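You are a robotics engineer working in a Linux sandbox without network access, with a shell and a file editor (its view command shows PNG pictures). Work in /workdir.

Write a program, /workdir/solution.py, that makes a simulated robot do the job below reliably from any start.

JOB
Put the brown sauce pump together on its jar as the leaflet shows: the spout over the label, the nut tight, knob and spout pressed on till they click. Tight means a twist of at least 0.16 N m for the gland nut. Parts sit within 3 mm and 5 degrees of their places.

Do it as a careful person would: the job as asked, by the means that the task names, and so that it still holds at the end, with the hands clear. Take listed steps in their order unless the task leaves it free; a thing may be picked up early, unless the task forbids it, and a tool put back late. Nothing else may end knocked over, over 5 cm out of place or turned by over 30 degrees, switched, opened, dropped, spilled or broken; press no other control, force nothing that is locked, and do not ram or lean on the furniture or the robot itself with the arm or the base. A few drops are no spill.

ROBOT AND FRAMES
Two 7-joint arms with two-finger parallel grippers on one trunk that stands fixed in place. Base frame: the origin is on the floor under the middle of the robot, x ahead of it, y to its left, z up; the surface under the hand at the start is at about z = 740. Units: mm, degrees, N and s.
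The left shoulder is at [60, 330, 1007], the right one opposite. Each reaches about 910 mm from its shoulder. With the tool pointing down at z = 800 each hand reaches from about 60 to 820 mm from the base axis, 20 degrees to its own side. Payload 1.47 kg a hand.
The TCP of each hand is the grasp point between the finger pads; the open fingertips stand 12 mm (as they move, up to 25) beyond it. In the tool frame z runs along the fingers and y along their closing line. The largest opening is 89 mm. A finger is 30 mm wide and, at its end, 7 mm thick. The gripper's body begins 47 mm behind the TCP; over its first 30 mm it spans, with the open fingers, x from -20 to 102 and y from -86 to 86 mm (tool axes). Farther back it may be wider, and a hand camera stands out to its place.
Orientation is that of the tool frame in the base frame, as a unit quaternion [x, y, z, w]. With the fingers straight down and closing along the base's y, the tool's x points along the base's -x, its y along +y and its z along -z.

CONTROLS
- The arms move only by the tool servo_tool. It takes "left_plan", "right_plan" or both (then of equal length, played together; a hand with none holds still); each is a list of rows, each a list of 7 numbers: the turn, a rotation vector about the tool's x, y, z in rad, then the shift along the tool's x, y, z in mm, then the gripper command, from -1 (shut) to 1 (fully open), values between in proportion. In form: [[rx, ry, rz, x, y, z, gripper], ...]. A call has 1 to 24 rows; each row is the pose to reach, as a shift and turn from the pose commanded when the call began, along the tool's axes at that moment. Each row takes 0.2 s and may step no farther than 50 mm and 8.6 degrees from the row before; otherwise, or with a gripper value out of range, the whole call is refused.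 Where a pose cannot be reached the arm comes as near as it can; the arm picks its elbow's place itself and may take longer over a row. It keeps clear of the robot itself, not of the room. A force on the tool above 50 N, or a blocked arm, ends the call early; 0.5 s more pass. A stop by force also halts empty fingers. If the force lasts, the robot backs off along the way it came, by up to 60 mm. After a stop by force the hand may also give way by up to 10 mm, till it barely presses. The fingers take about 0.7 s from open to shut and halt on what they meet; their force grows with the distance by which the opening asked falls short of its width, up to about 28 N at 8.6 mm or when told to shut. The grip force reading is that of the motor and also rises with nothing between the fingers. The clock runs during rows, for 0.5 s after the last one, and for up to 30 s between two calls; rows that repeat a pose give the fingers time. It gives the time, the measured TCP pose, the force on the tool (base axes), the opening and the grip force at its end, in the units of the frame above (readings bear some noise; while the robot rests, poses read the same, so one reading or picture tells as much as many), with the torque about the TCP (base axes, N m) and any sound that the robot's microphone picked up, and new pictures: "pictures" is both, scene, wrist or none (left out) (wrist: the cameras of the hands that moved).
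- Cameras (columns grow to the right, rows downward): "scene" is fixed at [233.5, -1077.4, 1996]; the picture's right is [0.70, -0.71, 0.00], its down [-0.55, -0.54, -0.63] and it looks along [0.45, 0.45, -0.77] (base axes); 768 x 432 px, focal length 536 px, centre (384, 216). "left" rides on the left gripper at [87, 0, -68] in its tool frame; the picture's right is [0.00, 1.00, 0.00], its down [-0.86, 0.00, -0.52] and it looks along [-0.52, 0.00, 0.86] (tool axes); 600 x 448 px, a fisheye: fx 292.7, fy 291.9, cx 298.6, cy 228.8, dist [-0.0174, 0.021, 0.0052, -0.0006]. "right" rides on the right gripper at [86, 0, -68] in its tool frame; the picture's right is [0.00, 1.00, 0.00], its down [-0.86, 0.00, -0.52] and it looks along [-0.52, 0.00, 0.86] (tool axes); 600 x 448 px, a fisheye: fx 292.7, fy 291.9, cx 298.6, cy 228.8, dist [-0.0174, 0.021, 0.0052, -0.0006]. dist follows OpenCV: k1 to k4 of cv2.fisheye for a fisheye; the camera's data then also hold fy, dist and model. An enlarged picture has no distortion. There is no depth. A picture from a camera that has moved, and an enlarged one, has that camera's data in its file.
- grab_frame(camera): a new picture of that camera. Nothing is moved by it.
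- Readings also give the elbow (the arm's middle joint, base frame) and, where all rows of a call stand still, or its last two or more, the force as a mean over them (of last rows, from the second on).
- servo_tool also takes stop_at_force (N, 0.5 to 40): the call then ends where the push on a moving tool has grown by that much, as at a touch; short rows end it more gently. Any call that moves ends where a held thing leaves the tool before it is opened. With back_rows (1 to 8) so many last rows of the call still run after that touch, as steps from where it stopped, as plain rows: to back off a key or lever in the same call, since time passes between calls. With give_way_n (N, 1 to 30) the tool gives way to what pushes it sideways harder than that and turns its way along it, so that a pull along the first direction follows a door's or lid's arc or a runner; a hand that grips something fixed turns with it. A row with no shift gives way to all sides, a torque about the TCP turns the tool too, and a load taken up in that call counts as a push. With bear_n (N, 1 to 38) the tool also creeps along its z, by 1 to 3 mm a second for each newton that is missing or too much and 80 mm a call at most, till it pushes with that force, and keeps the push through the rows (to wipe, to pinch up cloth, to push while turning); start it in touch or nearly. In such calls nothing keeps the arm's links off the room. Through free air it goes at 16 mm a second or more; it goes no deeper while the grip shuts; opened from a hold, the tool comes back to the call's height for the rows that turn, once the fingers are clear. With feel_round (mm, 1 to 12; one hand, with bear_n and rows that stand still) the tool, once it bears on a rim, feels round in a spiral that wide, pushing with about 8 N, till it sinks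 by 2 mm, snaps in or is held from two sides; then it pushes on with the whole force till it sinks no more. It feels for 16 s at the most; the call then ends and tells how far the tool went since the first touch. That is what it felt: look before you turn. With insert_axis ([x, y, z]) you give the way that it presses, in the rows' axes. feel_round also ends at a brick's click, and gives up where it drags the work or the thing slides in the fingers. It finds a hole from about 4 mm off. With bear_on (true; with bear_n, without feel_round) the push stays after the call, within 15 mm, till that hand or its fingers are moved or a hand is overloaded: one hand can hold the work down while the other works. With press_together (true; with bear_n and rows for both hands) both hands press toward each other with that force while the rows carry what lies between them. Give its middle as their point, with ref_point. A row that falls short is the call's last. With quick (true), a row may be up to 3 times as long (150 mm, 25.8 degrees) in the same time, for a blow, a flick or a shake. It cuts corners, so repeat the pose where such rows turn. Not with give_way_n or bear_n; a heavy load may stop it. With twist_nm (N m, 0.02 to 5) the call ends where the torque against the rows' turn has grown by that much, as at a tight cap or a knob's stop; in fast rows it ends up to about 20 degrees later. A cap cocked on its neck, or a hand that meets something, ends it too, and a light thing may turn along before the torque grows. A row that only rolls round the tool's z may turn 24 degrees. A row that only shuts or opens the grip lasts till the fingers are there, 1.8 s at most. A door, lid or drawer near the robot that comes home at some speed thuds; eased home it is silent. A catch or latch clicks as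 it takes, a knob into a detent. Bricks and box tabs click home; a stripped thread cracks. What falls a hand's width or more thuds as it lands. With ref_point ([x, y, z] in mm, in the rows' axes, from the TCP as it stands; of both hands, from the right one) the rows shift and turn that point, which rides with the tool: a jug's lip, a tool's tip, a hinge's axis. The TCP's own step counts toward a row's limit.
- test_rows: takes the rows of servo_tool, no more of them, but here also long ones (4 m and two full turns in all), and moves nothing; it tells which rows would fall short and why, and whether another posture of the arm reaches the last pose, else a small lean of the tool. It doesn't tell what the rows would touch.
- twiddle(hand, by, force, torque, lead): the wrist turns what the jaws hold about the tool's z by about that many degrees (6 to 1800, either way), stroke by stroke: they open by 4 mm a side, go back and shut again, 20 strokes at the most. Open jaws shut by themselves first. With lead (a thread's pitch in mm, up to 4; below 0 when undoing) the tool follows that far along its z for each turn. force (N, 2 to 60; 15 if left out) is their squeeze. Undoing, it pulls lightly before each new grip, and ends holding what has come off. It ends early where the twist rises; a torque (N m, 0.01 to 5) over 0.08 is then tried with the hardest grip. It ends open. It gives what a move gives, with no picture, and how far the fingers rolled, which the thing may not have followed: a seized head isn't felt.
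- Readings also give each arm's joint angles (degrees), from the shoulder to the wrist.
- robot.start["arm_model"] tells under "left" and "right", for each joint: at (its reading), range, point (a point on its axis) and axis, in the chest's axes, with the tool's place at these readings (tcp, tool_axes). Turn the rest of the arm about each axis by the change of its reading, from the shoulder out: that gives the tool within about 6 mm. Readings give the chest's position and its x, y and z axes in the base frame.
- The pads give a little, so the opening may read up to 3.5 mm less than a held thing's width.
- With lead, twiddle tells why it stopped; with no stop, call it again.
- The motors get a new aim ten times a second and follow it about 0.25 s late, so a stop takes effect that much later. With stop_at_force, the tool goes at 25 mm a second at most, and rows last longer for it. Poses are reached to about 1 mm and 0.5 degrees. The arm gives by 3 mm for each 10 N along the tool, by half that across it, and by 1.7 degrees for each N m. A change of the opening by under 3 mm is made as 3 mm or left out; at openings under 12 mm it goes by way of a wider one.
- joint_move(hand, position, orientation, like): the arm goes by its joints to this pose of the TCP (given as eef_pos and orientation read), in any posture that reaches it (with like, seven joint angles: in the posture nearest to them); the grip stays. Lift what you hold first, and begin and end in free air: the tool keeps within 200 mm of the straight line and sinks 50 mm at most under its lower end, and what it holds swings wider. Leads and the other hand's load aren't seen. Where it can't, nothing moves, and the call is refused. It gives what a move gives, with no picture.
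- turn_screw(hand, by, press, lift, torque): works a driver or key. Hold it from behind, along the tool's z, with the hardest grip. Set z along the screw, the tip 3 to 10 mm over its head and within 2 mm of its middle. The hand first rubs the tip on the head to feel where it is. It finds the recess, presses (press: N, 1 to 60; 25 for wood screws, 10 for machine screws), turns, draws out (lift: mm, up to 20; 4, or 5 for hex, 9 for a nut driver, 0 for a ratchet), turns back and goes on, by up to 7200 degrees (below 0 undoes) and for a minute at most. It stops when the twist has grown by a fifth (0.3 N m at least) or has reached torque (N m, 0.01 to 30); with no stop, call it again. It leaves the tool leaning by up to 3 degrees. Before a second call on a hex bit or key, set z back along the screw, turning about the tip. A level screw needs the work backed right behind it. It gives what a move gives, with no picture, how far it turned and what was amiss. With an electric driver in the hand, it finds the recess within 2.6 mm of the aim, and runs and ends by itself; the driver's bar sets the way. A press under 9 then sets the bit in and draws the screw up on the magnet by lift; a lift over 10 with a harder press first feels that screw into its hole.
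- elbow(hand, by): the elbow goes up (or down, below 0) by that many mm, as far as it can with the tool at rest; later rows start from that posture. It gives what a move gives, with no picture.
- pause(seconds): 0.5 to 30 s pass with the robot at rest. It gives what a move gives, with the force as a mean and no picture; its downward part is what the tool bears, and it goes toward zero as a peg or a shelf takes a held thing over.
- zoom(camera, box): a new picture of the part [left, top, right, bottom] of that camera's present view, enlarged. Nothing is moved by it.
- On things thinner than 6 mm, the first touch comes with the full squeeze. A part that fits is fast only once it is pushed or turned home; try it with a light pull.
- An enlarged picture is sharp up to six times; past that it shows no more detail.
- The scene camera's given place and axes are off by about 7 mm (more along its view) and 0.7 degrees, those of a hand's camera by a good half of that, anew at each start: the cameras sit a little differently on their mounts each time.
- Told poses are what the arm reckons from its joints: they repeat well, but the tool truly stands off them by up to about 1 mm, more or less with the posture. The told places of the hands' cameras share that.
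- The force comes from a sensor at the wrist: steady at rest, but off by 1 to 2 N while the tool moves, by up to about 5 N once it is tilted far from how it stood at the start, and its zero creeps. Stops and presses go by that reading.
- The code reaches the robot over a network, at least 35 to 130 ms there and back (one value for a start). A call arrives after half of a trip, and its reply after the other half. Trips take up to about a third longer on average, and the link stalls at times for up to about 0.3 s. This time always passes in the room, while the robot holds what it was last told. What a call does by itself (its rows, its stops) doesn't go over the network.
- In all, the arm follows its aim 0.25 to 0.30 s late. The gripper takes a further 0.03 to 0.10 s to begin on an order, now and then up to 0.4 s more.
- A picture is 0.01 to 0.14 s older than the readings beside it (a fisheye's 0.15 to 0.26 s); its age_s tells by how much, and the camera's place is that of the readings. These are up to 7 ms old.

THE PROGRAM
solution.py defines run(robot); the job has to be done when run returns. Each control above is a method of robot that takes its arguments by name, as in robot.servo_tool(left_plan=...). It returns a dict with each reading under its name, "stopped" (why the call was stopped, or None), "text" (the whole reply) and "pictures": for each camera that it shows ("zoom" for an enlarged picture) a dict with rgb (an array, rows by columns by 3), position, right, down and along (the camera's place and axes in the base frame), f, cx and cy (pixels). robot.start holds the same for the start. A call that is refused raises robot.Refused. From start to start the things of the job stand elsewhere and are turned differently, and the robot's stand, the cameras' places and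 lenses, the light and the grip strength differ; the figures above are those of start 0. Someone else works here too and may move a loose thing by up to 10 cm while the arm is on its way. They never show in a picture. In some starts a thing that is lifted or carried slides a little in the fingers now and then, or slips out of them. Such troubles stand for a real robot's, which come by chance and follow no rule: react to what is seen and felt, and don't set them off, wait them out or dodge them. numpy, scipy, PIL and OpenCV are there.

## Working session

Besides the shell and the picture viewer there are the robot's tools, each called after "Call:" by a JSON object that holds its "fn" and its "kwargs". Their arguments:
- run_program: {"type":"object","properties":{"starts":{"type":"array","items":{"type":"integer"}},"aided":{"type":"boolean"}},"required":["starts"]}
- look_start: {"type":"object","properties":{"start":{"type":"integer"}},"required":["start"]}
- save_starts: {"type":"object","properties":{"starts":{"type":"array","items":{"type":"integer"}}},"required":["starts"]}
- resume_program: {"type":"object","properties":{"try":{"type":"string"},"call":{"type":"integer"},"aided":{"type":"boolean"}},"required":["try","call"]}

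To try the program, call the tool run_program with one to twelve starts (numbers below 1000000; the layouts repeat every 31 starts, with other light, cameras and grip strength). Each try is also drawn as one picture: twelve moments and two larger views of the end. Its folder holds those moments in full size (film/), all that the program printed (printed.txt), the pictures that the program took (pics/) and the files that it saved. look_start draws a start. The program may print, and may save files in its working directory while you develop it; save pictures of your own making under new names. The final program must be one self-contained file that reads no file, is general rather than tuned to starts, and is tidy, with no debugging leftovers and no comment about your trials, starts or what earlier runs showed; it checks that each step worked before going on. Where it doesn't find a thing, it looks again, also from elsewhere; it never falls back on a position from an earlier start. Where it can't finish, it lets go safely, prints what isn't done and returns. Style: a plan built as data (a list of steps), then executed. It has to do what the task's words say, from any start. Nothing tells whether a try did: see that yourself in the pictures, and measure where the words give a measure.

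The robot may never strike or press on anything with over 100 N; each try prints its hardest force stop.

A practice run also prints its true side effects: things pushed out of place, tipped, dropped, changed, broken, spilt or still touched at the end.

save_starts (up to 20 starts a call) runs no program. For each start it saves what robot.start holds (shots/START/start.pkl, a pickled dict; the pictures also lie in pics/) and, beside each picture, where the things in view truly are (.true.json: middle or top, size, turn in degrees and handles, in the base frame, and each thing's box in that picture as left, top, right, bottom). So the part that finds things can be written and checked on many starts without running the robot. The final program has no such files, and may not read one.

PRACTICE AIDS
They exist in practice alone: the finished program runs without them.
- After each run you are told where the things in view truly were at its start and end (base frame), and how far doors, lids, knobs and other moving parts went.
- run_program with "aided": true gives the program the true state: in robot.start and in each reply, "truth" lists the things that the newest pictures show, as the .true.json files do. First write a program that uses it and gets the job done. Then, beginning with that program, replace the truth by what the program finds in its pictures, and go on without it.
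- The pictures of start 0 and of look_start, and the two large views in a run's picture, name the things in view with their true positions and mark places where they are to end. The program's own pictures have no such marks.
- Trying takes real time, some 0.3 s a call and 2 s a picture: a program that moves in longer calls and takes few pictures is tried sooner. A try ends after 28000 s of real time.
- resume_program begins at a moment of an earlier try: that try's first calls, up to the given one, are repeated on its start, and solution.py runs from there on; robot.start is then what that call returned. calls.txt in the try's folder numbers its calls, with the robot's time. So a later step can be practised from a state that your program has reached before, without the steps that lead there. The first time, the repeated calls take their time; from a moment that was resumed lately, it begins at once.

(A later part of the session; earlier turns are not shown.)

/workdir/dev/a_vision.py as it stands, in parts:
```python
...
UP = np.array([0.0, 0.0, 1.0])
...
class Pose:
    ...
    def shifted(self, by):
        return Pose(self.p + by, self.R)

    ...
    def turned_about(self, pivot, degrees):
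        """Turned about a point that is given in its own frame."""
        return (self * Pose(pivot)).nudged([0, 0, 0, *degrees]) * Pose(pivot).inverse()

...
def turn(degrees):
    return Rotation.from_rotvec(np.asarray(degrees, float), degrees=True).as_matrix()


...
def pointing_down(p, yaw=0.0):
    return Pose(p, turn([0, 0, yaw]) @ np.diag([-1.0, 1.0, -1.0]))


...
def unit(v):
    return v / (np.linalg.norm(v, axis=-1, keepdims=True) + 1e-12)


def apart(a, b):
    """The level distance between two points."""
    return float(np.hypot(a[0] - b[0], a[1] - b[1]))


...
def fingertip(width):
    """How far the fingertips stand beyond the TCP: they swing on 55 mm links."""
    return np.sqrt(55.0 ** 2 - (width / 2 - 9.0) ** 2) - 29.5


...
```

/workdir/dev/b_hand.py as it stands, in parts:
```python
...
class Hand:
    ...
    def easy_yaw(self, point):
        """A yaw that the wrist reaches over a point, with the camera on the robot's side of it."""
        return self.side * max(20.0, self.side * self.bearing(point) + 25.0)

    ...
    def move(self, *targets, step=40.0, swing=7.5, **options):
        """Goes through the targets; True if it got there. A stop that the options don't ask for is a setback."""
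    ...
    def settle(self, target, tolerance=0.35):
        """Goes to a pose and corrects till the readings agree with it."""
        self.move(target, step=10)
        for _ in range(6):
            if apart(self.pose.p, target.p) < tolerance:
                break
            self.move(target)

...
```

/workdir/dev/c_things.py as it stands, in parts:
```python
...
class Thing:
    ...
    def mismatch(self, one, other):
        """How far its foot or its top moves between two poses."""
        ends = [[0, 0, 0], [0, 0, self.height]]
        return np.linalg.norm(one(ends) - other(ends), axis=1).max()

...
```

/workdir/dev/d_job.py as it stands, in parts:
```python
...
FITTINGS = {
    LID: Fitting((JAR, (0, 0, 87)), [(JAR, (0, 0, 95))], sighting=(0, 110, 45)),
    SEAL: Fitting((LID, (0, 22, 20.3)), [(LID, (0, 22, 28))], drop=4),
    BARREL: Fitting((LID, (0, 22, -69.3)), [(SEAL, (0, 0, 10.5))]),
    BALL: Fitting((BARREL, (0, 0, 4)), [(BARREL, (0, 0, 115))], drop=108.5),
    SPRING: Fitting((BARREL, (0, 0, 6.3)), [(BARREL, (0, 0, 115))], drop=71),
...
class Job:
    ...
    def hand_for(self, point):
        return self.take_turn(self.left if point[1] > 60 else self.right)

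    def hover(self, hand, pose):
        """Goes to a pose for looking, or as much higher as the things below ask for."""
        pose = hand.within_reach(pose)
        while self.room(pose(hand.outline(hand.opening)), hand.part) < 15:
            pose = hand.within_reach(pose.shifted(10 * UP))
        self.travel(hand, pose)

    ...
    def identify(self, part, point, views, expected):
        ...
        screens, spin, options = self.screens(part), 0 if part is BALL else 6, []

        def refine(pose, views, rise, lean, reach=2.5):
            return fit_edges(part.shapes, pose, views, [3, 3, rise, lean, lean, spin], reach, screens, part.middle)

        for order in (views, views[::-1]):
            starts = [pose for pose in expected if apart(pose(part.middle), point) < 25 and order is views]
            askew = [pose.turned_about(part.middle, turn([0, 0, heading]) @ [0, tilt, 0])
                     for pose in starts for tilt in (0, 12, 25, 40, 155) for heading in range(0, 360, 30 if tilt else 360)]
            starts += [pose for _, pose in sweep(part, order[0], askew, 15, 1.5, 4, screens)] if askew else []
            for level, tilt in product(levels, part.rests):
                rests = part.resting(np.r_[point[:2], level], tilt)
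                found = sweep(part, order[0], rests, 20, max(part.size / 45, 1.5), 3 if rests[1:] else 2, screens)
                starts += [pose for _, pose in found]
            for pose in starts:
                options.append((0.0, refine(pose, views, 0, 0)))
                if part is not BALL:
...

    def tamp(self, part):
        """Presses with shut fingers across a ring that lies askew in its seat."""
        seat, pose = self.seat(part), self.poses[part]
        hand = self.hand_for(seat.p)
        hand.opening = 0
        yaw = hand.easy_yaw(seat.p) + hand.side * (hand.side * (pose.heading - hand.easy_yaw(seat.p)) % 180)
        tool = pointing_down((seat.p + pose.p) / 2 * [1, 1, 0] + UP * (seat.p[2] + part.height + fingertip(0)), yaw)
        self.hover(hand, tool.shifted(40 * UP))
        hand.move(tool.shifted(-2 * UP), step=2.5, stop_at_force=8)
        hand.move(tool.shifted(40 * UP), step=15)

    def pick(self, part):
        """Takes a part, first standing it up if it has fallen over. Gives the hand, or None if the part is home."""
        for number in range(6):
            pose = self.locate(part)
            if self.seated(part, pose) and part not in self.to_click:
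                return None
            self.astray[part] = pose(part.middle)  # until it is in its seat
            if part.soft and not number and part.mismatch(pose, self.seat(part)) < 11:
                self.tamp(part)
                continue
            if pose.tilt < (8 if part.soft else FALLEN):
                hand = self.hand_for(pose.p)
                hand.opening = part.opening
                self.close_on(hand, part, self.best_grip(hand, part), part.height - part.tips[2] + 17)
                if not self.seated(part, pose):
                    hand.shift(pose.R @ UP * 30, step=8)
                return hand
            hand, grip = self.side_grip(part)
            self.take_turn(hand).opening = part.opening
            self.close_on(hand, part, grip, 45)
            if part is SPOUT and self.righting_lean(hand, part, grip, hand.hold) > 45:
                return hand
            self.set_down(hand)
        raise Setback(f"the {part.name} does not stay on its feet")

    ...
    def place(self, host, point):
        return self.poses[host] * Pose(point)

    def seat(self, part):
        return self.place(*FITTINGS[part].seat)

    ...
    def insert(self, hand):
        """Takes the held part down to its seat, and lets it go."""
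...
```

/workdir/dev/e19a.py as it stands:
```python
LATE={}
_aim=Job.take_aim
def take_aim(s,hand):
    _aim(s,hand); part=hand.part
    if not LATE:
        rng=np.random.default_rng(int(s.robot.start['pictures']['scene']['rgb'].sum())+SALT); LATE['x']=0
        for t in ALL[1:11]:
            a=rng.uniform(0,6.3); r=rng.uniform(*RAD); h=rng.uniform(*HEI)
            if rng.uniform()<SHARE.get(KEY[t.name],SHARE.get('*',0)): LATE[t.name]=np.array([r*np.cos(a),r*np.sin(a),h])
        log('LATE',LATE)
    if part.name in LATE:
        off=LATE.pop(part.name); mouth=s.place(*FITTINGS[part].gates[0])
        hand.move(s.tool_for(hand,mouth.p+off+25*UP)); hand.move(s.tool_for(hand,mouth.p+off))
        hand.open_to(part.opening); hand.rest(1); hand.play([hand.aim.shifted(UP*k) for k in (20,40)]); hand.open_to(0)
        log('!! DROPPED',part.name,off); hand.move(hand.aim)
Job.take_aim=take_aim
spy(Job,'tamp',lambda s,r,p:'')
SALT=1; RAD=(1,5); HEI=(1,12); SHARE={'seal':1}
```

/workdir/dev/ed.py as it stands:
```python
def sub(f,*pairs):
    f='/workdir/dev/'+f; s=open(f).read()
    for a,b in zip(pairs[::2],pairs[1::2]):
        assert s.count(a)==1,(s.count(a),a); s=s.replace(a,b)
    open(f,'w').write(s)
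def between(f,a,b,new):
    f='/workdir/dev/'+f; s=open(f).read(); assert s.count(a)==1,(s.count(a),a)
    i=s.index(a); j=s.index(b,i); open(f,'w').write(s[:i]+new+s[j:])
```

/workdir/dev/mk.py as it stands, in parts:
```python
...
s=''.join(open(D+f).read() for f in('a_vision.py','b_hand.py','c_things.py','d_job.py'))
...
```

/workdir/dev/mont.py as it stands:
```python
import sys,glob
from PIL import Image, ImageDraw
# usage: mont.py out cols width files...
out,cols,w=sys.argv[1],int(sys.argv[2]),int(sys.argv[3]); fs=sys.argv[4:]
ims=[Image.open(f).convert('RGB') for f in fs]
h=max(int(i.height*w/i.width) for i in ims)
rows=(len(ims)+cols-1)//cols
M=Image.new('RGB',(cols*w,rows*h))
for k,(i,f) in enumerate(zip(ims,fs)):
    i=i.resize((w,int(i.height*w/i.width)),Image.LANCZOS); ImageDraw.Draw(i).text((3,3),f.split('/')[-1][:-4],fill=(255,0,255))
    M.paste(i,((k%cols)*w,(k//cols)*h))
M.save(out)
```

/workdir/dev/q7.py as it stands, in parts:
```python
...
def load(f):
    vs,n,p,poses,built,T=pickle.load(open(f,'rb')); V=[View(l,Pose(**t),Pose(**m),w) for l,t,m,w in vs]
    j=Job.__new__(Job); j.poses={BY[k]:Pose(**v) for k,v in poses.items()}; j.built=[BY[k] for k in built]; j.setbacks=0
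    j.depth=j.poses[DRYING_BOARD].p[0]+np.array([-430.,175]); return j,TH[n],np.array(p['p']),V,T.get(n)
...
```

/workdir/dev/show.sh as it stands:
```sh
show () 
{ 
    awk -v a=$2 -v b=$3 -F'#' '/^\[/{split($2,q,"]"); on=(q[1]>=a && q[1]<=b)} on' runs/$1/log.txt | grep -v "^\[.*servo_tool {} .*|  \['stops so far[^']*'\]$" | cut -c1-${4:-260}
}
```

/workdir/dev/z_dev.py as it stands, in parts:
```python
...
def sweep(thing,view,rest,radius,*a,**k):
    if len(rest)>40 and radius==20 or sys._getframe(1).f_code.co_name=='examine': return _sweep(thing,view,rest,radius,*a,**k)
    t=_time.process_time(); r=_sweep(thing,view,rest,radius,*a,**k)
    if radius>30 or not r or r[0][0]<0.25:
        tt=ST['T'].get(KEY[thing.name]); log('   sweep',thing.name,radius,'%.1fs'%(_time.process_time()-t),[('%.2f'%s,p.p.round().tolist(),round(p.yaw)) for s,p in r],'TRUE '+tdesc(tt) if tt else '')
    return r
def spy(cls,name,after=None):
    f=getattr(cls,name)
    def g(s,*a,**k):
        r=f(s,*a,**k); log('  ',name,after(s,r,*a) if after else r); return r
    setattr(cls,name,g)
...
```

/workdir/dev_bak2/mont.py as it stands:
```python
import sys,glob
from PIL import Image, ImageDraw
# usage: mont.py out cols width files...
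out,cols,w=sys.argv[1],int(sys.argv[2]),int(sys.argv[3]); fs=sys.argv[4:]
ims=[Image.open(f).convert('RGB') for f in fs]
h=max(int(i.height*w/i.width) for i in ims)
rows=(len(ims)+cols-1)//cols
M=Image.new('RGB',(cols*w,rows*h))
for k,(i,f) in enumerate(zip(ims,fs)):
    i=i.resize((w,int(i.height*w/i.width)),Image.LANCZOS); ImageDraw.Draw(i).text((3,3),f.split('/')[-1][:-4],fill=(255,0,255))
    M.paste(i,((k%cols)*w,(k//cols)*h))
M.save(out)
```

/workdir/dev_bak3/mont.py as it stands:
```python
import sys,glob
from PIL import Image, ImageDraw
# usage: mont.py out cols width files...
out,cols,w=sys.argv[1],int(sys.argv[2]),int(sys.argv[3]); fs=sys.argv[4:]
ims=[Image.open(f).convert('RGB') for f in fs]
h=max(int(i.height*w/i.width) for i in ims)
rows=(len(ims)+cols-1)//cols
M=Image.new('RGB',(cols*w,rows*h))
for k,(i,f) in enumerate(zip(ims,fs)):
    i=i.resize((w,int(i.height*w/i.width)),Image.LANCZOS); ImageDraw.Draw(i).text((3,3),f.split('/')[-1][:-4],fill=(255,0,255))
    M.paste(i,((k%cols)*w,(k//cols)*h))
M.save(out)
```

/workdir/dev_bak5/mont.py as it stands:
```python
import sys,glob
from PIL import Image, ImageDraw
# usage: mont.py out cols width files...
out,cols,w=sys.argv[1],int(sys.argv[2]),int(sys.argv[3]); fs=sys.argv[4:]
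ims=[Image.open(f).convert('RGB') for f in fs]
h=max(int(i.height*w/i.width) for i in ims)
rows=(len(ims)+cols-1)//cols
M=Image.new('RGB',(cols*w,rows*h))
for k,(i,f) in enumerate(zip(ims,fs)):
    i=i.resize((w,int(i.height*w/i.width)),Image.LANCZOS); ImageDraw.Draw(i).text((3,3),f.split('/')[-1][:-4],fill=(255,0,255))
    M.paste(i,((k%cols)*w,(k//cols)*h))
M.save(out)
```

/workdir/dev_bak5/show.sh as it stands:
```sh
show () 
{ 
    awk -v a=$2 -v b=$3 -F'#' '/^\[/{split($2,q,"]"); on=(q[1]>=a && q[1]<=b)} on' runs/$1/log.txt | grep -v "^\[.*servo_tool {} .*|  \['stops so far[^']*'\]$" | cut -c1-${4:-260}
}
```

View /workdir/runs/047_start1/v022_seal_examine.jpg

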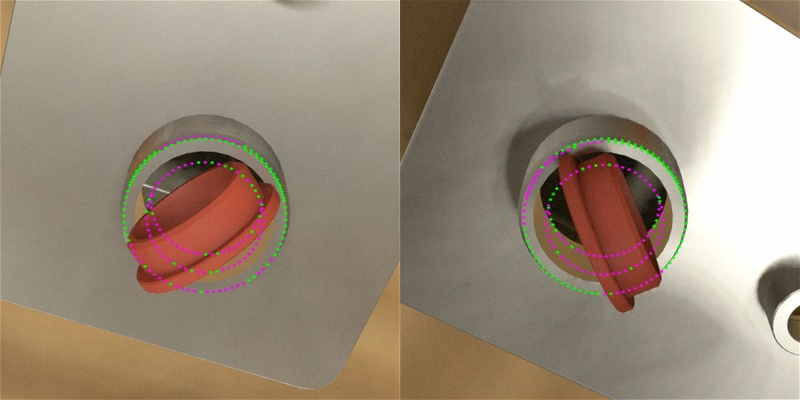

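```bash
cd /workdir && cat dev/z_dev.py | cut -c1-260; cat dev/mk.py
```

```text
# ================= dev layer
import pickle, sys, time as _time, traceback
np.set_printoptions(suppress=True,precision=1,linewidth=200)
LOG=open('log.txt','w',buffering=1); ST=dict(n=0,t=0,T={},T0={},calls=0,step='',robot=None)
def log(*a): print(f"[{ST['t']:.0f} #{ST['calls']}]",*a,file=LOG)
KEY={'jar':'jar','lid':'lid','seal':'seal','barrel':'barrel','ball':'ball','spring':'spring','plunger':'plunger','rod guide':'guide','gland nut':'nut','knob':'knob','spout':'spout','peg board':'peg','drying board':'drying'}
def key(n): w=n.split(); return w[-2] if w[-1]=='board' else w[-1]
def tdesc(t): return f"{t['centre'][:2]} z{t['foot_top_z']} yaw {t['yaw']} tilt {t['tilt']}"
class Spy:
    def __init__(s,r): s.r=r; s.start=r.start; s.Refused=r.Refused; s.take(r.start)
    def take(s,rep):
        ST['t']=rep.get('time',ST['t'])
        if 'truth' in rep: ST['T']={key(t['name']):t for t in rep['truth']}
    def __getattr__(s,name):
        def f(**k):
            rep=getattr(s.r,name)(**k); ST['calls']+=1; s.take(rep)
            ex=[l[:200] for l in rep['text'].split('\n') if l.strip() and not l.startswith(('left_','right_','time','chest','picture','stopped in row','stops so far')) and 'joints allow' not in l and name not in('zoom','grab_frame','pause')]
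            opts={a:b for a,b in k.items() if 'plan' not in a and a not in('camera','box','seconds','like','orientation')}
            h='left' if 'left_plan' in k or k.get('hand')=='left' else 'right'
            if ex or (rep.get('stopped') and 'stop_at_force' not in opts) or (opts and 'stop_at_force' not in opts): log('     .',name,opts,'p',rep[h+'_eef_pos'],'F',rep[h+'_force'],'Tz',rep[h+'_wrist_torque'][2],'w',rep[h+'_grip_width'],'|',(rep.get('stopped'
            elif rep.get('stopped'): log('     . touch',rep[h+'_eef_pos'],'F',rep[h+'_force'],'' if 'as much as was asked' in rep['stopped'] else rep['stopped'])
            return rep
        return f
ALL=[JAR,LID,SEAL,BARREL,BALL,SPRING,PLUNGER,GUIDE,NUT,KNOB,SPOUT,PEG_BOARD,DRYING_BOARD]
_fit=fit_edges
def fit_edges(shapes,start,views,slack,reach=2.0,screens=(),**k):
    f=_fit(shapes,start,views,slack,reach,screens,**k); th=[t for t in ALL if t.shapes is shapes]; n=KEY[th[0].name] if th else '?'
    v=views[0]; held=not v.tool.p.any(); caller=sys._getframe(1).f_code.co_name
    if caller.startswith('<'): caller=sys._getframe(2).f_code.co_name
    if caller=='plainest': caller=sys._getframe(3).f_code.co_name
    if not hasattr(v,'num'):
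        ST['n']+=1; v.num=ST['n']; v.best=-1
        if KEEP: pickle.dump(([(w.lens,vars(w.tool),vars(w.mount),w.width) for w in views],n,vars(start),[([KEY[t.name] for t in ALL if t.shapes is sh][0],vars(p)) for sh,p in screens],ST['T']),open(f'v{v.num:03d}_{n}_{caller}.pkl','wb'))
    if f.support<=v.best and caller in('see_held','see_built','plainest'): return f
    if f.support>v.best:
        v.best=f.support; cv2.imwrite(f'v{v.num:03d}_{n}_{caller}.jpg',overlay(v,[(shapes,f.pose)],600,screens)[:,:,::-1])
    d=f.pose.p-start.p; rv=Rotation.from_matrix(f.pose.R@start.R.T).as_rotvec(degrees=True); t=ST['T'].get(n)
    log(f'   v{v.num} {caller} {n} sup {f.support:.2f} n {f.count} p',f.pose.p,'yaw %.1f'%f.pose.yaw,'d',d,rv,'TRUE '+tdesc(t) if t else '')
    return f
_sweep=sweep
def sweep(thing,view,rest,radius,*a,**k):
    if len(rest)>40 and radius==20 or sys._getframe(1).f_code.co_name=='examine': return _sweep(thing,view,rest,radius,*a,**k)
    t=_time.process_time(); r=_sweep(thing,view,rest,radius,*a,**k)
    if radius>30 or not r or r[0][0]<0.25:
        tt=ST['T'].get(KEY[thing.name]); log('   sweep',thing.name,radius,'%.1fs'%(_time.process_time()-t),[('%.2f'%s,p.p.round().tolist(),round(p.yaw)) for s,p in r],'TRUE '+tdesc(tt) if tt else '')
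    return r
def spy(cls,name,after=None):
    f=getattr(cls,name)
    def g(s,*a,**k):
        r=f(s,*a,**k); log('  ',name,after(s,r,*a) if after else r); return r
    setattr(cls,name,g)
spy(Job,'enter',lambda s,r,h,m,d:f'probe {r} mouth {m} foot {(h.pose*h.hold).p} F {h.force}')
spy(Job,'close_on',lambda s,r,h,t,g,*a:f'{h.name} {t.name} w {h.width} yaw {h.yaw_of(g):.0f} lean {180-g.tilt:.0f} reach {h.reach_left(g):.0f} err {h.pose.p-g.p} F {h.force} J {np.round(h.reply[h.name+"_joint angles"])}')
spy(Hand,'open_to',lambda s,r,w:f'{w:.0f} -> w {s.width} sq {s.squeeze} p {s.pose.p} F {s.force}')
spy(Job,'shows_label'); spy(Job,'press_home',lambda s,r,h,*a:f'{h.clicked} F {h.force} foot {(h.pose*h.hold).p if h.part else h.pose.p}')
spy(Job,'slide_jar',lambda s,r,route,spins:f'{[p.p for p in route]} {spins}')
_lg=Job.let_go
def _let_go(s,h,*a): log('   let_go foot',(h.pose*h.hold).p,'F',h.force); return _lg(s,h,*a)
Job.let_go=_let_go
def world(robot,job):
    T={}
    for cam in ('scene',):
        robot.grab_frame(camera=cam); T.update(ST['T'])
    for n,t in T.items():
        o=ST['T0'].get(n)
        if o and (np.abs(np.array(o['centre'])-t['centre']).max()>2.5 or abs(o['tilt']-t['tilt'])>3): log('  WORLD',n,tdesc(o),'->',tdesc(t))
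        ST['T0'][n]=t
_run=run
def run(robot):
    aided='truth' in robot.start; robot=Spy(robot)
    for k,(title,action,*args) in enumerate(PLAN):
        def wrapped(job,*a,title=title,action=action):
            log('==',title)
            try: action(job,*a)
            except Setback as e: log('!! SETBACK',e); raise
            except Exception: log(traceback.format_exc()); raise
            finally:
                if aided: world(robot,job)
            if not (job.left.part or job.right.part):
                pickle.dump(dict(poses={t.name:vars(p) for t,p in job.poses.items()},built=[t.name for t in job.built],mounts=[vars(job.left.mount),vars(job.right.mount)],call=ST['calls']),open(f'state{[s[0] for s in PLAN0].index(title):02d}.pkl','wb'))
        PLAN[k]=(title,wrapped,*args)
    if RESUME:
        st=RESUME; by={t.name:t for t in ALL}; init=Job.__init__
        robot.start['pictures']={k:robot.r.grab_frame(camera=k)['pictures'][k] for k in('left','right')}
        def new(s,r):
            init(s,r); s.poses={by[n]:Pose(**p) for n,p in st['poses'].items()}; s.built=[by[n] for n in st['built']]; s.left.mount,s.right.mount=[Pose(**m) for m in st['mounts']]; s.left.doubt=s.right.doubt=np.zeros(6); s.depth=s.poses[DRYING_BOARD].p[0]+np.a
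        Job.__init__=new; del PLAN[:st['step']+1]
    if UPTO: del PLAN[[s[0] for s in PLAN].index(PLAN0[UPTO][0])+1:]
    _run(robot)
    log('END')
PLAN0=list(PLAN)
def pd(p): return f'{p.p} tilt {p.tilt:.0f} yaw {p.yaw:.0f}'
def tr(part): t=ST['T'].get(KEY[part.name]); return f"TRUE {t['centre']} tilt {t['tilt']}" if t else 'TRUE ?'
spy(Job,'leads',lambda s,r,v,part:f'{part.name} eye {v.eye.round()} '+' '.join(f'{m:.2f}{p.round()}' for m,p in r)+tr(part))
spy(Job,'side_grip',lambda s,r,part:f'{r[0].name} yaw {r[0].yaw_of(r[1]):.0f} hold {(r[1].inverse()*s.poses[part])([0,0,part.waist])} lean {np.degrees(np.arctan2(r[1].R[2,0],-r[1].R[2,2])):.0f} -> {s.righting_lean(r[0],part,r[1],r[1].inverse()*s.poses[part]):.
_ex=Job.examine
def _examine(s,part,point,expected,**kw):
    global fit_edges
    loud=fit_edges; fits=[]
    def quiet(sh,st,views,*a,**k):
        f=_fit(sh,st,views,*a,**k)
        if len(views)==4: fits.append((f,views))
        return f
    fit_edges=quiet; t=_time.process_time()
    try: r=_ex(s,part,point,expected,**kw)
    finally: fit_edges=loud
    ST['n']+=1
    if fits:
        f,views=([x for x in fits if x[0].pose is r] or [max(fits,key=lambda x:x[0].support)])[0]
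        tile(f"v{ST['n']:03d}_{KEY[part.name]}_examine.jpg",[overlay(v,[(part.shapes,f.pose)],400) for v in(views[0],views[3])],2)
        pickle.dump(([(w.lens,vars(w.tool),vars(w.mount),w.width) for w in views],KEY[part.name],vars(Pose(point)),{t.name:vars(p) for t,p in s.poses.items()},[t.name for t in s.built],ST['T']),open(f"x{ST['n']:03d}_{KEY[part.name]}.pkl",'wb'))
    log(f"   examine v{ST['n']} {part.name} at {point.round()} ->",f"{'OK' if r else 'none'} {f.pose(part.middle)} tilt {f.pose.tilt:.0f} sup {f.support:.2f} n {f.count}" if fits else 'nothing',tr(part),'%.0fs'%(_time.process_time()-t))
    return r
Job.examine=_examine
_ld=Job.leads
def _leads(s,v,part):
    global sweep
    loud=sweep; sweep=_sweep
    try: r=_ld(s,v,part)
    finally: sweep=loud
    ST['n']+=1; im=v.rgb.copy()
    for m,p in r: cv2.circle(im,tuple(v.pixels(p).astype(int).tolist()),int(4+20*m),(255,0,255),1)
    cv2.imwrite(f"v{ST['n']:03d}_{KEY[part.name]}_leads.jpg",im[:,:,::-1]); return r
Job.leads=_leads

_br=View.brightness
def _brightness(s,p):
    r=_br(s,p); ST.setdefault('B',[]).append(int(r)); return r
View.brightness=_brightness
spy(Job,'lies_in_barrel',lambda s,r,h,part:f"{part.name} {r} {ST['B'][-4:]}")
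"""mk.py [final] [upto=N] [resume=runs/xxx/stateNN.pkl] [attempts=N] [keep=0]"""
import sys,pickle
a=dict(x.split('=') if '=' in x else (x,'1') for x in sys.argv[1:]); D='/workdir/dev/'
s=''.join(open(D+f).read() for f in('a_vision.py','b_hand.py','c_things.py','d_job.py'))
if 'final' not in a:
    res=None
    if 'resume' in a:
        res=pickle.load(open(a['resume'],'rb')); res['step']=int(a['resume'][-6:-4]); print('resume at call',res['call'])
        conv=lambda v:{k:conv(x) for k,x in v.items()} if isinstance(v,dict) else [conv(x) for x in v] if isinstance(v,list) else v.tolist() if hasattr(v,'tolist') else v
        res=conv(res)
    s+=open(D+'dbg.py').read()+f"\nKEEP={a.get('keep',1)}; UPTO={a.get('upto',0)}; RESUME={res!r}\n"+(f"ATTEMPTS={a['attempts']}\n" if 'attempts' in a else '')+open(D+'z_dev.py').read()
    if 'tail' in a: s+='\n'+open(D+a['tail']).read()
open('/workdir/solution.py','w').write(s); compile(s,'solution.py','exec')
```

```bash
cd /workdir && for i in 100 105; do python3 dev/sm.py 046 $i | cut -c1-190 | head -12; done; grep -l "seal" runs/0[34]*/printed.txt | while read f; do echo $f $(grep -h "seal" $f | head -3 | cut -c1-90 | tr '\n' '|'); done | grep -v 047 | tail -40
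```

```text
##### 046_start100
[260 #169] !! SETBACK the fingers missed the seal
[260 #170] put the seal in the neck | WORLD spring [626.0, -153.0] z[760.0, 820.0] yaw -91.0 tilt 0 -> [636.0, -149.0] z[760.0, 820.0] yaw -93.0 tilt 0
[260 #170] put the seal in the neck | WORLD plunger [716.0, -155.0] z[746.0, 845.0] yaw -91.0 tilt 0 -> [726.0, -154.0] z[746.0, 845.0] yaw -93.0 tilt 0
[260 #170] put the seal in the neck | WORLD guide [527.0, -96.0] z[760.0, 776.0] yaw -91.0 tilt 0 -> [539.0, -89.0] z[760.0, 776.0] yaw -93.0 tilt 0
[260 #170] put the seal in the neck | WORLD nut [603.0, -48.0] z[760.0, 800.0] yaw -91.0 tilt 0 -> [617.0, -43.0] z[760.0, 800.0] yaw -93.0 tilt 0
[260 #170] put the seal in the neck | WORLD knob [531.0, -164.0] z[760.0, 788.0] yaw -91.0 tilt 0 -> [541.0, -157.0] z[760.0, 788.0] yaw -93.0 tilt 0
[260 #170] put the seal in the neck | WORLD spout [691.0, -44.0] z[739.0, 829.0] yaw -91.0 tilt 9 -> [706.0, -43.0] z[739.0, 829.0] yaw -93.0 tilt 9
[260 #170] put the seal in the neck | WORLD peg [627.0, -98.0] z[740.0, 782.0] yaw -91.0 tilt 0 -> [639.0, -94.0] z[740.0, 782.0] yaw -93.0 tilt 0
[307 #196]    examine v20 seal at [543. -20. 765.] -> none [543.9 -19.3 761.9] tilt 16 sup 0.08 n 764 TRUE [539.0, -49.0, 765.0] tilt 0 1s
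[334 #213]    examine v22 seal at [538. -49. 765.] -> OK [538.4 -48.4 765.2] tilt 0 sup 0.99 n 778 TRUE [539.0, -49.0, 765.0] tilt 0 5s
[378 #242] !! SETBACK the seal does not sit in its place
##### 046_start105
[261 #161] put the seal in the neck | .  {} p [394.9, 36.3, 911.1] F [0.2, 0.1, 0.3]  w 0.0 | stopped in row 2 (right hand): the held thing left the tool; the commanded pose is now the measu
[299 #187]    examine v22 seal at [396. 36. 854.] -> OK [396.2 36.8 852. ] tilt 0 sup 0.99 n 734 TRUE [397.0, 37.0, 852.0] tilt 0 7s
[364 #230] !! SETBACK the barrel does not sit in its place
[402 #256]    examine v33 barrel at [397. 37. 817.] -> OK [397.6 37.8 816.8] tilt 0 sup 0.71 n 952 TRUE [399.0, 37.0, 815.0] tilt 0 17s
[446 #271] drop the ball in the barrel | held v35 0.70 tilt 5
[465 #291]    lies_in_barrel ball True [1, 83, 42, 41]
[516 #331]    lies_in_barrel spring True [4, 2, 109, 56]
[874 #538] END
   touches barrel:1 spring:1
runs/032_start0/printed.txt hang the barrel in the seal: the barrel has slipped out of the fingers|hang the barrel in the seal: the left arm does not reach that far|hang the barrel in the seal: the left arm does not reach that far|
runs/032_start4/printed.txt hang the barrel in the seal: the barrel has slipped out of the fingers|
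runs/033_start0/printed.txt hang the barrel in the seal: the barrel has slipped out of the fingers|
runs/033_start2/printed.txt put the seal in the neck: the fingers missed the seal|put the seal in the neck: the fingers met something above the seal|put the seal in the neck: the fingers met something above the seal|
runs/033_start4/printed.txt hang the barrel in the seal: the barrel has slipped out of the fingers|
runs/033_start5/printed.txt put the seal in the neck: the seal has slipped out of the fingers|
runs/034_start3/printed.txt hang the barrel in the seal: the barrel has slipped out of the fingers|hang the barrel in the seal: the left arm was stopped: stopped in row 11 (left hand): the |hang the barrel in the seal: the left arm does not reach that far|
runs/034_start6/printed.txt hang the barrel in the seal: the barrel has slipped out of the fingers|hang the barrel in the seal: the barrel is not to be seen|hang the barrel in the seal: the fingers met something above the barrel|
runs/034_start7/printed.txt hang the barrel in the seal: the barrel has slipped out of the fingers|
runs/034_start9/printed.txt put the seal in the neck: the seal has slipped out of the fingers|
runs/035_start33/printed.txt put the seal in the neck: the seal has slipped out of the fingers|
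runs/035_start38/printed.txt hang the barrel in the seal: the barrel has slipped out of the fingers|
runs/035_start43/printed.txt put the seal in the neck: the seal has slipped out of the fingers|put the seal in the neck: the seal has slipped out of the fingers|put the seal in the neck: the seal is not to be seen|
runs/036_start15/printed.txt hang the barrel in the seal: the left arm was stopped: stopped in row 7 (left hand): the f|
runs/036_start62/printed.txt put the seal in the neck: the fingers missed the seal|
runs/036_start64/printed.txt put the seal in the neck: the fingers missed the seal|
runs/042_start43/printed.txt put the seal in the neck: the seal has slipped out of the fingers|
runs/042_start64/printed.txt put the seal in the neck: the seal has slipped out of the fingers|put the seal in the neck: the seal has slipped out of the fingers|hang the barrel in the seal: the barrel has slipped out of the fingers|
runs/042_start77/printed.txt put the seal in the neck: the seal has slipped out of the fingers|put the seal in the neck: the seal is not to be seen|put the seal in the neck: the seal is not to be seen|
runs/043_start77/printed.txt hang the barrel in the seal: the barrel has slipped out of the fingers|
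runs/043_start93/printed.txt put the seal in the neck: the fingers met something above the seal|
runs/043_start96/printed.txt hang the barrel in the seal: the barrel has slipped out of the fingers|
runs/046_start100/printed.txt put the seal in the neck: the fingers missed the seal|put the seal in the neck: the seal does not sit in its place|put the seal in the neck: the fingers missed the seal|
runs/046_start105/printed.txt put the seal in the neck: the seal has slipped out of the fingers|hang the barrel in the seal: the barrel does not sit in its place|
```

```bash
cd /workdir && . dev/show.sh; show 047_start7 170 250 200 | grep -v "sweep\|recognise\|see_board" | head -50; python3 dev/mont.py /tmp/m.jpg 2 1400 runs/047_start7/v023* runs/047_start7/v027* runs/047_start2/v022*examine.jpg runs/047_start4/v028*examine.jpg
```

```text
[264 #171]    open_to 53 -> w 52.8 sq 0.0 p [397.2  45.6 889.2] F [ 0.2 -0.5 -0.3]
[268 #174]    open_to 0 -> w 0.0 sq 22.8 p [397.5  45.8 929.4] F [ 0.3 -0.5 -0.3]
[268 #174] !! DROPPED seal [1.1 0.2 3.6]
[269 #175] !! SETBACK the seal has slipped out of the fingers
[269 #176]   WORLD seal [528.0, -26.0] z[760.0, 771.0] yaw -91.0 tilt 0 -> [396.0, 42.0] z[836.0, 882.0] yaw -43.0 tilt 49
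[273 #178] == put the seal in the neck
[312 #202]    examine v23 seal at [397.  45. 853.] -> OK [396.1  41.4 858.4] tilt 49 sup 0.92 n 817 TRUE [396.0, 42.0, 859.0] tilt 49 6s
[324 #204]      . touch [396.1, 41.2, 891.2] F [-0.3, -0.6, 0.7] 
[325 #205]    tamp 
[330 #207]      . joint_move {'hand': 'right', 'position': [380.0, -400.0, 1050.0]} p [379.9, -399.6, 1049.6] F [0.2, -0.2, -0.4] Tz 0.02 w 0.0 |  []
[360 #229]    examine v27 seal at [396.  42. 858.] -> OK [396.9  43.4 856.2] tilt 24 sup 0.97 n 711 TRUE [397.0, 44.0, 857.0] tilt 24 7s
[360 #229]    side_grip left yaw 75 hold [ 0.  -0.  26.8] lean 0 -> -24
[384 #240]    open_to 40 -> w 40.4 sq 0.0 p [396.5  43.1 883.3] F [ 0.6  0.5 -0.2]
[385 #241]    open_to 34 -> w 34.8 sq 0.3 p [396.6  43.1 883.5] F [1.1 0.3 0.2]
[387 #242]    open_to 28 -> w 28.4 sq 0.0 p [396.6  42.9 882.2] F [ 0.7  0.6 -0.3]
[388 #243]    open_to 22 -> w 21.6 sq 0.0 p [396.6  42.9 882.2] F [ 0.9  0.6 -0.3]
[389 #244]    open_to 0 -> w 0.0 sq 22.7 p [396.6  42.9 882.2] F [ 0.8  0.5 -0.3]
[390 #245]    open_to 53 -> w 53.2 sq 0.0 p [396.6  42.9 882.2] F [ 0.9  0.6 -0.1]
[390 #245] !! SETBACK the fingers missed the seal
[390 #246]   WORLD seal [396.0, 42.0] z[836.0, 882.0] yaw -43.0 tilt 49 -> [394.0, 26.0] z[748.0, 759.0] yaw -4.0 tilt 0
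[395 #248] == put the seal in the neck
```

View /tmp/m.jpg

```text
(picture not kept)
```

```bash
cd /workdir && . dev/show.sh; show 046_start100 225 330 220 | grep -v "sweep\|recognise\|see_board" | head -60; python3 dev/sm.py 042 77 | cut -c1-200 | head -12
```

```text
[362 #228]    v24 see_host lid sup 0.84 n 223 p [375.8  35.5 827.6] yaw -90.9 d [-0.2 -0.   0. ] [0. 0. 0.] TRUE [376.0, 36.0] z[827.0, 855.0] yaw -91.0 tilt 0
[369 #233]    enter probe [-0.2  0.2  0. ] mouth [397.8  35.2 855.6] foot [397.5  34.8 851.5] F [ 0.1 -0.3 -0.1]
[370 #234]    let_go foot [397.6  35.  851.8] F [ 0.2 -0.2 -0.1]
[371 #235]    open_to 53 -> w 52.8 sq 0.1 p [397.7  35.2 881.9] F [ 0.1 -0.3  0. ]
[375 #239]    v25 confirm seal sup 0.54 n 194 p [399.1  34.7 847.9] yaw -90.9 d [ 1.3 -0.5  0. ] [0. 0. 0.] TRUE [399.0, 36.0] z[845.0, 867.0] yaw -2.0 tilt 15
[378 #242]    v26 confirm seal sup 0.47 n 194 p [398.6  34.9 848. ] yaw -90.9 d [ 0.8 -0.3  0. ] [0. 0. 0.] TRUE [399.0, 36.0] z[845.0, 867.0] yaw -2.0 tilt 15
[378 #242] !! SETBACK the seal does not sit in its place
[378 #243]   WORLD seal [539.0, -49.0] z[760.0, 771.0] yaw -94.0 tilt 0 -> [399.0, 36.0] z[845.0, 867.0] yaw -2.0 tilt 15
[383 #245] == put the seal in the neck
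[417 #268]    examine v30 seal at [398.  36. 857.] -> OK [398.8  36.3 855.3] tilt 15 sup 0.98 n 774 TRUE [399.0, 36.0, 856.0] tilt 15 8s
[417 #268]    side_grip left yaw 71 hold [-0.  -0.  27.5] lean 0 -> 15
[431 #270]      . joint_move {'hand': 'right', 'position': [380.0, -400.0, 1050.0]} p [380.3, -400.4, 1049.9] F [0.1, -0.1, -0.1] Tz -0.01 w 88.8 |  []
[445 #280]    open_to 40 -> w 40.4 sq 0.0 p [398.5  37.2 883.2] F [-0.5 -0.6  0.2]
[447 #281]    open_to 34 -> w 36.0 sq 5.5 p [398.4  36.3 883.3] F [-1.1 -1.2  1.1]
[448 #282]    open_to 28 -> w 36.0 sq 19.1 p [398.5  36.5 883.2] F [-0.8 -0.1  2.9]
[449 #283]    open_to 22 -> w 36.0 sq 25.1 p [398.6  36.5 883.1] F [-0.8 -0.1  3. ]
[450 #284]    open_to 0 -> w 36.0 sq 25.5 p [398.5  36.5 883.1] F [-0.8 -0.3  2.8]
[451 #285]    open_to 53 -> w 52.8 sq 0.1 p [398.4  36.7 882.2] F [-0.2 -0.4  0.4]
[451 #285] !! SETBACK the fingers missed the seal
[451 #286]   WORLD seal [399.0, 36.0] z[845.0, 867.0] yaw -2.0 tilt 15 -> [398.0, 36.0] z[846.0, 865.0] yaw -1.0 tilt 10
[455 #288] == put the seal in the neck
[486 #310]    examine v34 seal at [398.  36. 855.] -> OK [397.9  35.8 855.5] tilt 10 sup 0.98 n 779 TRUE [398.0, 36.0, 856.0] tilt 10 8s
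[486 #310]    side_grip left yaw 74 hold [ 0.   0.  27.4] lean 0 -> 10
[508 #317]    open_to 40 -> w 40.0 sq 0.1 p [398.   35.7 883.3] F [ 0.  -0.6  0.6]
[509 #318]    open_to 34 -> w 35.6 sq 4.5 p [398.   35.7 883.3] F [ 0.1 -0.3  0.6]
[510 #319]    open_to 28 -> w 35.6 sq 19.4 p [398.   35.7 883.3] F [-0.1 -0.4  0.8]
[511 #320]    open_to 22 -> w 35.6 sq 25.5 p [398.   35.7 883.3] F [-0.3  0.4  2.9]
[512 #321]    open_to 0 -> w 35.6 sq 25.4 p [398.   35.7 883.3] F [-0.4  0.1  3. ]
[513 #322]    open_to 53 -> w 52.8 sq 0.0 p [397.8  35.8 883. ] F [ 0.1 -0.1  0.3]
[513 #322] !! SETBACK the fingers missed the seal
[513 #323]   WORLD seal [398.0, 36.0] z[846.0, 865.0] yaw -1.0 tilt 10 -> [398.0, 35.0] z[847.0, 858.0] yaw -1.0 tilt 0
[517 #325] == put the seal in the neck
##### 042_start77
[199 #116] lay the lid on the jar | held v13 0.44 tilt 11
[260 #161] put the seal in the neck | . touch [416.3, 36.5, 896.4] F [0.3, -0.2, -0.2] stopped in row 5 (right hand): the held thing left the tool; the commanded pose is now the measured one
[298 #187]    examine v22 seal at [417. 36. 854.] -> none [416.7 34.9 853.5] tilt 0 sup 0.48 n 778 TRUE [415.0, 34.0, 858.0] tilt 28 4s
[361 #223] !! SETBACK the seal is not to be seen
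[397 #249]    examine v35 seal at [417. 36. 854.] -> none [417. 35.4 849.3] tilt 9 sup 0.50 n 595 TRUE [415.0, 34.0, 858.0] tilt 28 5s
[461 #284] !! SETBACK the seal is not to be seen
[497 #310]    examine v48 seal at [417. 37. 854.] -> none [418.1 33.6 851.8] tilt 13 sup 0.54 n 582 TRUE [415.0, 34.0, 858.0] tilt 28 4s
[557 #345] !! SETBACK the seal is not to be seen
[593 #371]    examine v61 seal at [417. 36. 854.] -> none [416.8 35.4 849.4] tilt 9 sup 0.50 n 575 TRUE [415.0, 34.0, 858.0] tilt 28 4s
[656 #407] !! SETBACK the seal is not to be seen
[693 #433]    examine v74 seal at [417. 37. 854.] -> none [416.6 35.5 849.1] tilt 9 sup 0.52 n 551 TRUE [415.0, 34.0, 858.0] tilt 28 4s
```

```bash
cd /workdir && cat dev/ed.py && python3 - <<'E'
import sys; sys.path.insert(0,'/workdir/dev')
from ed import *
sub('d_job.py',"for tilt in (0, 12, 25, 40, 155) for heading","for tilt in (0, 12, 25, 45, 65, 85, 105, 155) for heading")
E
cd dev && python3 q13.py '047_start[1246]/x02[28]*.pkl' '047_start[1246]/x0[345]*.pkl' '047_start7/x02*.pkl' '042_start77/x022*' '046_start10[05]/x*'; grep -n "^ *\(202\|229\|186\|182\) " ../runs/047_start7/calls.txt | cut -c1-150
```

```text
def sub(f,*pairs):
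    f='/workdir/dev/'+f; s=open(f).read()
    for a,b in zip(pairs[::2],pairs[1::2]):
        assert s.count(a)==1,(s.count(a),a); s=s.replace(a,b)
    open(f,'w').write(s)
def between(f,a,b,new):
    f='/workdir/dev/'+f; s=open(f).read(); assert s.count(a)==1,(s.count(a),a)
    i=s.index(a); j=s.index(b,i); open(f,'w').write(s[:i]+new+s[j:])
047_start1/x022_seal at [397. 106. 853.] -> [395.7 103.4 862.7] tilt 87 TRUE ([396.0, 103.0, 862.0], 87) 6s 
047_start2/x022_seal at [417.  35. 853.] -> [420.1  39.  860.5] tilt 66 TRUE ([420.0, 40.0, 861.0], 67) 6s 
047_start4/x028_seal at [416.  36. 853.] -> None TRUE ([414.0, 33.0, 860.0], 79) 6s <<<<<
047_start6/x022_seal at [407.  85. 853.] -> [405.1  81.7 862.3] tilt 90 TRUE ([405.0, 82.0, 862.0], 91) 7s 
047_start1/x035_seal at [397. 106. 853.] -> [396.  103.8 860.9] tilt 85 TRUE ([396.0, 103.0, 862.0], 87) 6s 
047_start1/x048_seal at [397. 106. 853.] -> [395.7 103.5 862.4] tilt 87 TRUE ([396.0, 103.0, 862.0], 87) 7s 
047_start2/x037_seal at [417.  35. 853.] -> [419.8  38.9 860.7] tilt 65 TRUE ([420.0, 40.0, 861.0], 67) 7s 
047_start2/x051_seal at [418.  35. 853.] -> [419.7  38.9 860.9] tilt 65 TRUE ([420.0, 40.0, 861.0], 67) 7s 
047_start4/x041_seal at [416.  36. 853.] -> None TRUE ([414.0, 33.0, 860.0], 79) 7s <<<<<
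047_start4/x054_seal at [416.  36. 853.] -> None TRUE ([414.0, 33.0, 860.0], 79) 6s <<<<<
047_start6/x035_seal at [407.  85. 853.] -> [405.2  81.8 862.7] tilt 90 TRUE ([405.0, 82.0, 862.0], 91) 7s 
047_start6/x048_seal at [407.  85. 853.] -> [405.2  81.8 862.8] tilt 90 TRUE ([405.0, 82.0, 862.0], 91) 7s 
047_start7/x023_seal at [397.  45. 853.] -> [396.1  41.4 858.4] tilt 49 TRUE ([396.0, 42.0, 859.0], 49) 6s 
047_start7/x027_seal at [396.  42. 858.] -> [396.9  43.4 856.2] tilt 24 TRUE ([397.0, 44.0, 857.0], 24) 7s 
042_start77/x022_seal at [417.  36. 854.] -> [415.9  34.  858.1] tilt 28 TRUE ([415.0, 34.0, 858.0], 28) 6s 
046_start100/x022_seal at [538. -49. 765.] -> [538.4 -48.4 765.2] tilt 0 TRUE ([539.0, -49.0, 765.0], 0) 3s 
046_start100/x030_seal at [398.  36. 857.] -> [398.8  36.3 855.3] tilt 15 TRUE ([399.0, 36.0, 856.0], 15) 7s 
046_start100/x034_seal at [398.  36. 855.] -> [397.9  35.8 855.5] tilt 10 TRUE ([398.0, 36.0, 856.0], 10) 7s 
046_start100/x038_seal at [398.  36. 855.] -> [397.8  35.1 851.4] tilt 0 TRUE ([398.0, 35.0, 852.0], 0) 7s 
046_start100/x129_nut at [ 370. -160.  760.] -> [ 370.2 -159.9  760.2] tilt 0 TRUE ([370.0, -160.0, 760.0], 0) 13s 
046_start100/x189_nut at [ 340. -190.  760.] -> [ 339.7 -190.1  760. ] tilt 0 TRUE ([340.0, -190.0, 760.0], 0) 12s 
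046_start100/x249_nut at [ 370. -160.  760.] -> [ 369.7 -159.4  760. ] tilt 0 TRUE ([370.0, -159.0, 760.0], 0) 13s 
046_start100/x309_nut at [ 370. -160.  759.] -> [ 370.1 -159.6  760. ] tilt 0 TRUE ([370.0, -160.0, 760.0], 0) 12s 
046_start105/x022_seal at [396.  36. 854.] -> [396.2  36.8 852. ] tilt 0 TRUE ([397.0, 37.0, 852.0], 0) 6s 
046_start105/x033_barrel at [397.  37. 817.] -> [397.6  37.8 816.8] tilt 0 TRUE ([399.0, 37.0, 815.0], 0) 13s 
182:182 281.6 s grab_frame
186:186 290.3 s grab_frame
202:202 311.6 s zoom
229:229 360.3 s zoom
```

```bash
cd /workdir && python3 - <<'E'
import sys; sys.path.insert(0,'/workdir/dev')
from ed import *
between('d_job.py',"        for order in (views, views[::-1]):\n            starts = [pose for pose in expected","            for level, tilt in product(levels","""        near = [pose for pose in expected if apart(pose(part.middle), point) < 25]
        for order in (views, views[::-1]):
            starts = list(near) if order is views else []
            for tilts in ((0, 12, 25), (45, 65), (85, 105, 155)) if near else ():
                askew = [pose.turned_about(part.middle, turn([0, 0, heading]) @ [0, tilt, 0])
                         for pose, tilt in product(near, tilts) for heading in range(0, 360, 20 if tilt else 360)]
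                starts += [pose for _, pose in sweep(part, order[0], askew, 15, 1.5, 2, screens)]
""")
E
cd dev && python3 q13.py '047_start[1246]/x02[28]*.pkl' '047_start[4]/x0[345]*.pkl' '047_start7/x02*.pkl' '042_start77/x022*' '046_start10[05]/x0*'
```

```text
047_start1/x022_seal at [397. 106. 853.] -> [395.7 103.4 862.7] tilt 87 TRUE ([396.0, 103.0, 862.0], 87) 11s 
047_start2/x022_seal at [417.  35. 853.] -> [420.1  39.  860.5] tilt 66 TRUE ([420.0, 40.0, 861.0], 67) 10s 
047_start4/x028_seal at [416.  36. 853.] -> [413.3  31.2 860.4] tilt 85 TRUE ([414.0, 33.0, 860.0], 79) 11s 
047_start6/x022_seal at [407.  85. 853.] -> [405.1  81.7 862.3] tilt 90 TRUE ([405.0, 82.0, 862.0], 91) 10s 
047_start4/x041_seal at [416.  36. 853.] -> None TRUE ([414.0, 33.0, 860.0], 79) 10s <<<<<
047_start4/x054_seal at [416.  36. 853.] -> [413.4  31.4 860.6] tilt 85 TRUE ([414.0, 33.0, 860.0], 79) 10s 
047_start7/x023_seal at [397.  45. 853.] -> [396.1  41.4 858.4] tilt 49 TRUE ([396.0, 42.0, 859.0], 49) 10s 
047_start7/x027_seal at [396.  42. 858.] -> [396.9  43.4 856.2] tilt 24 TRUE ([397.0, 44.0, 857.0], 24) 11s 
042_start77/x022_seal at [417.  36. 854.] -> [415.9  34.  858.1] tilt 28 TRUE ([415.0, 34.0, 858.0], 28) 11s 
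046_start100/x022_seal at [538. -49. 765.] -> [538.4 -48.4 765.2] tilt 0 TRUE ([539.0, -49.0, 765.0], 0) 3s 
046_start100/x030_seal at [398.  36. 857.] -> [398.8  36.3 855.3] tilt 15 TRUE ([399.0, 36.0, 856.0], 15) 11s 
046_start100/x034_seal at [398.  36. 855.] -> [397.8  35.7 855.4] tilt 10 TRUE ([398.0, 36.0, 856.0], 10) 12s 
046_start100/x038_seal at [398.  36. 855.] -> [397.8  35.2 851.5] tilt 0 TRUE ([398.0, 35.0, 852.0], 0) 12s 
046_start105/x022_seal at [396.  36. 854.] -> [396.2  36.8 852. ] tilt 0 TRUE ([397.0, 37.0, 852.0], 0) 11s 
046_start105/x033_barrel at [397.  37. 817.] -> [397.6  37.8 816.8] tilt 0 TRUE ([399.0, 37.0, 815.0], 0) 20s 
```

```bash
cd /workdir && python3 - <<'E'
import sys; sys.path.insert(0,'/workdir/dev')
from ed import *
between('d_job.py',"    def tamp(self, part):","    def pick(self, part):",'''    def coax(self, part):
        """Pushes a ring that lies cocked on its rim from the high side toward the middle, so that it drops in."""
        mouth, pose = self.place(*FITTINGS[part].gates[0]).p, self.poses[part]
        hand = self.hand_for(mouth)
        hand.opening = part.opening
        yaw = hand.easy_yaw(mouth) + hand.side * (hand.side * (pose.heading + 90 - hand.easy_yaw(mouth)) % 180)
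        tool = pointing_down(mouth + UP * (1.5 + fingertip(part.opening)), yaw)
        self.hover(hand, tool.shifted(40 * UP))
        if hand.move(tool, step=4, stop_at_force=4):
            hand.settle(tool)
            hand.move(tool.shifted(unit(pose.R[:, 2] * [1, 1, 0]) * (part.opening / 2 - 14.5)), step=1.0, stop_at_force=6)
        hand.move(tool, tool.shifted(40 * UP), step=10)

''')
sub('d_job.py',"""            if part.soft and not number and part.mismatch(pose, self.seat(part)) < 11:
                self.tamp(part)""","""            if part.soft and number < 3 and pose.tilt < 40 and part.mismatch(pose, self.seat(part)) < 11:
                self.coax(part)""")
E
cat > dev/mkres.py <<'E'
"""mkres.py PART UPTO run:call:state ... -> dev/e19a.py (several resume points in one build)"""
import sys,pickle
conv=lambda v:{k:conv(x) for k,x in v.items()} if isinstance(v,dict) else [conv(x) for x in v] if isinstance(v,list) else v.tolist() if hasattr(v,'tolist') else v
S={}
for a in sys.argv[2:]:
    run,call,n=a.split(':'); st=pickle.load(open(f'/workdir/runs/{run}/state{int(n):02d}.pkl','rb')); st['step']=int(n)
    t=[float(l.split()[1]) for l in open(f'/workdir/runs/{run}/calls.txt') if l.split() and l.split()[0]==call][0]; S[t]=conv(st)
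open('/workdir/dev/e19a.py','w').write(f'''STATES={S!r}
_run2=run
def run(robot):
    global RESUME
    RESUME=STATES[min(STATES,key=lambda t:abs(t-robot.start['time']))]
    _run2(robot)
_loc=Job.locate
def locate(s,part):
    if not ST.get('once'): ST['once']=1; s.astray[part]=s.seat(part)(part.middle)
    return _loc(s,part)
Job.locate=locate
spy(Job,'coax',lambda s,r,p:'')
''')
E
python3 dev/mkres.py x 047_start7:229:4 047_start7:202:4 047_start1:186:4 047_start2:182:4 047_start6:190:4 046_start100:268:4 042_start77:187:4 && python3 dev/mk.py keep=0 upto=5 attempts=2 tail=e19a.py; grep -h "^ *187 \|^ *186 " runs/042_start77/calls.txt; grep -h "^ *268 " runs/046_start100/calls.txt;  grep -h "^ *190 " runs/047_start6/calls.txt; grep -h "^ *186 " runs/047_start1/calls.txt;  grep -h "^ *182 " runs/047_start2/calls.txt
```

```text
186 298.1 s pause
187 298.2 s zoom
268 417.4 s zoom
190 286.6 s zoom
186 292.6 s zoom
182 282.4 s zoom
```

Call:
{"fn": "resume_program", "kwargs": {"try": "047_start7", "call": 229, "aided": true}}

```text
start 7: the program ran to its end; ended at 604 s after 125 calls; force stops 0; side effects: none; picture: runs/048_start7/film.png
truly, at the start (base frame, mm): brown sauce jar middle [678.0, 175.0, 787.0], turned 158.0 degrees; sauce pump lid middle [705.0, 380.0, 774.0], turned -90.0 degrees; barrel seal middle [528.0, -26.0, 765.0], turned -91.0 degrees; pump barrel middle [534.0, 564.0, 797.0], turned 41.0 degrees; valve ball middle [570.0, 350.0, 774.0], turned -90.0 degrees; pump spring middle [626.0, -153.0, 790.0], turned -91.0 degrees; pump plunger middle [716.0, -155.0, 795.0], turned -91.0 degrees; rod guide middle [527.0, -96.0, 768.0], turned -91.0 degrees; gland nut middle [603.0, -48.0, 780.0], turned -91.0 degrees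; plunger knob middle [531.0, -164.0, 774.0], turned -91.0 degrees; pump spout middle [691.0, -44.0, 784.0], turned -91.0 degrees; blue drying board middle [660.0, 400.0, 754.0], turned -90.0 degrees; blue peg board middle [627.0, -98.0, 761.0], turned -91.0 degrees
truly, at the end (base frame, mm): brown sauce jar middle [375.0, 45.0, 787.0], turned -90.0 degrees; sauce pump lid middle [376.0, 47.0, 841.0], turned -90.0 degrees; barrel seal middle [399.0, 48.0, 852.0], turned -60.0 degrees; pump barrel middle [534.0, 564.0, 797.0], turned 41.0 degrees; valve ball middle [570.0, 350.0, 774.0], turned -90.0 degrees; pump spring middle [626.0, -153.0, 790.0], turned -91.0 degrees; pump plunger middle [716.0, -155.0, 795.0], turned -91.0 degrees; rod guide middle [527.0, -96.0, 768.0], turned -91.0 degrees; gland nut middle [603.0, -48.0, 780.0], turned -91.0 degrees; plunger knob middle [531.0, -164.0, 774.0], turned -91.0 degrees; pump spout middle [691.0, -44.0, 784.0], turned -91.0 degrees; blue peg board middle [627.0, -98.0, 761.0], turned -91.0 degrees; blue drying board middle [660.0, 400.0, 754.0], turned -90.0 degrees
The pump is put together.
```

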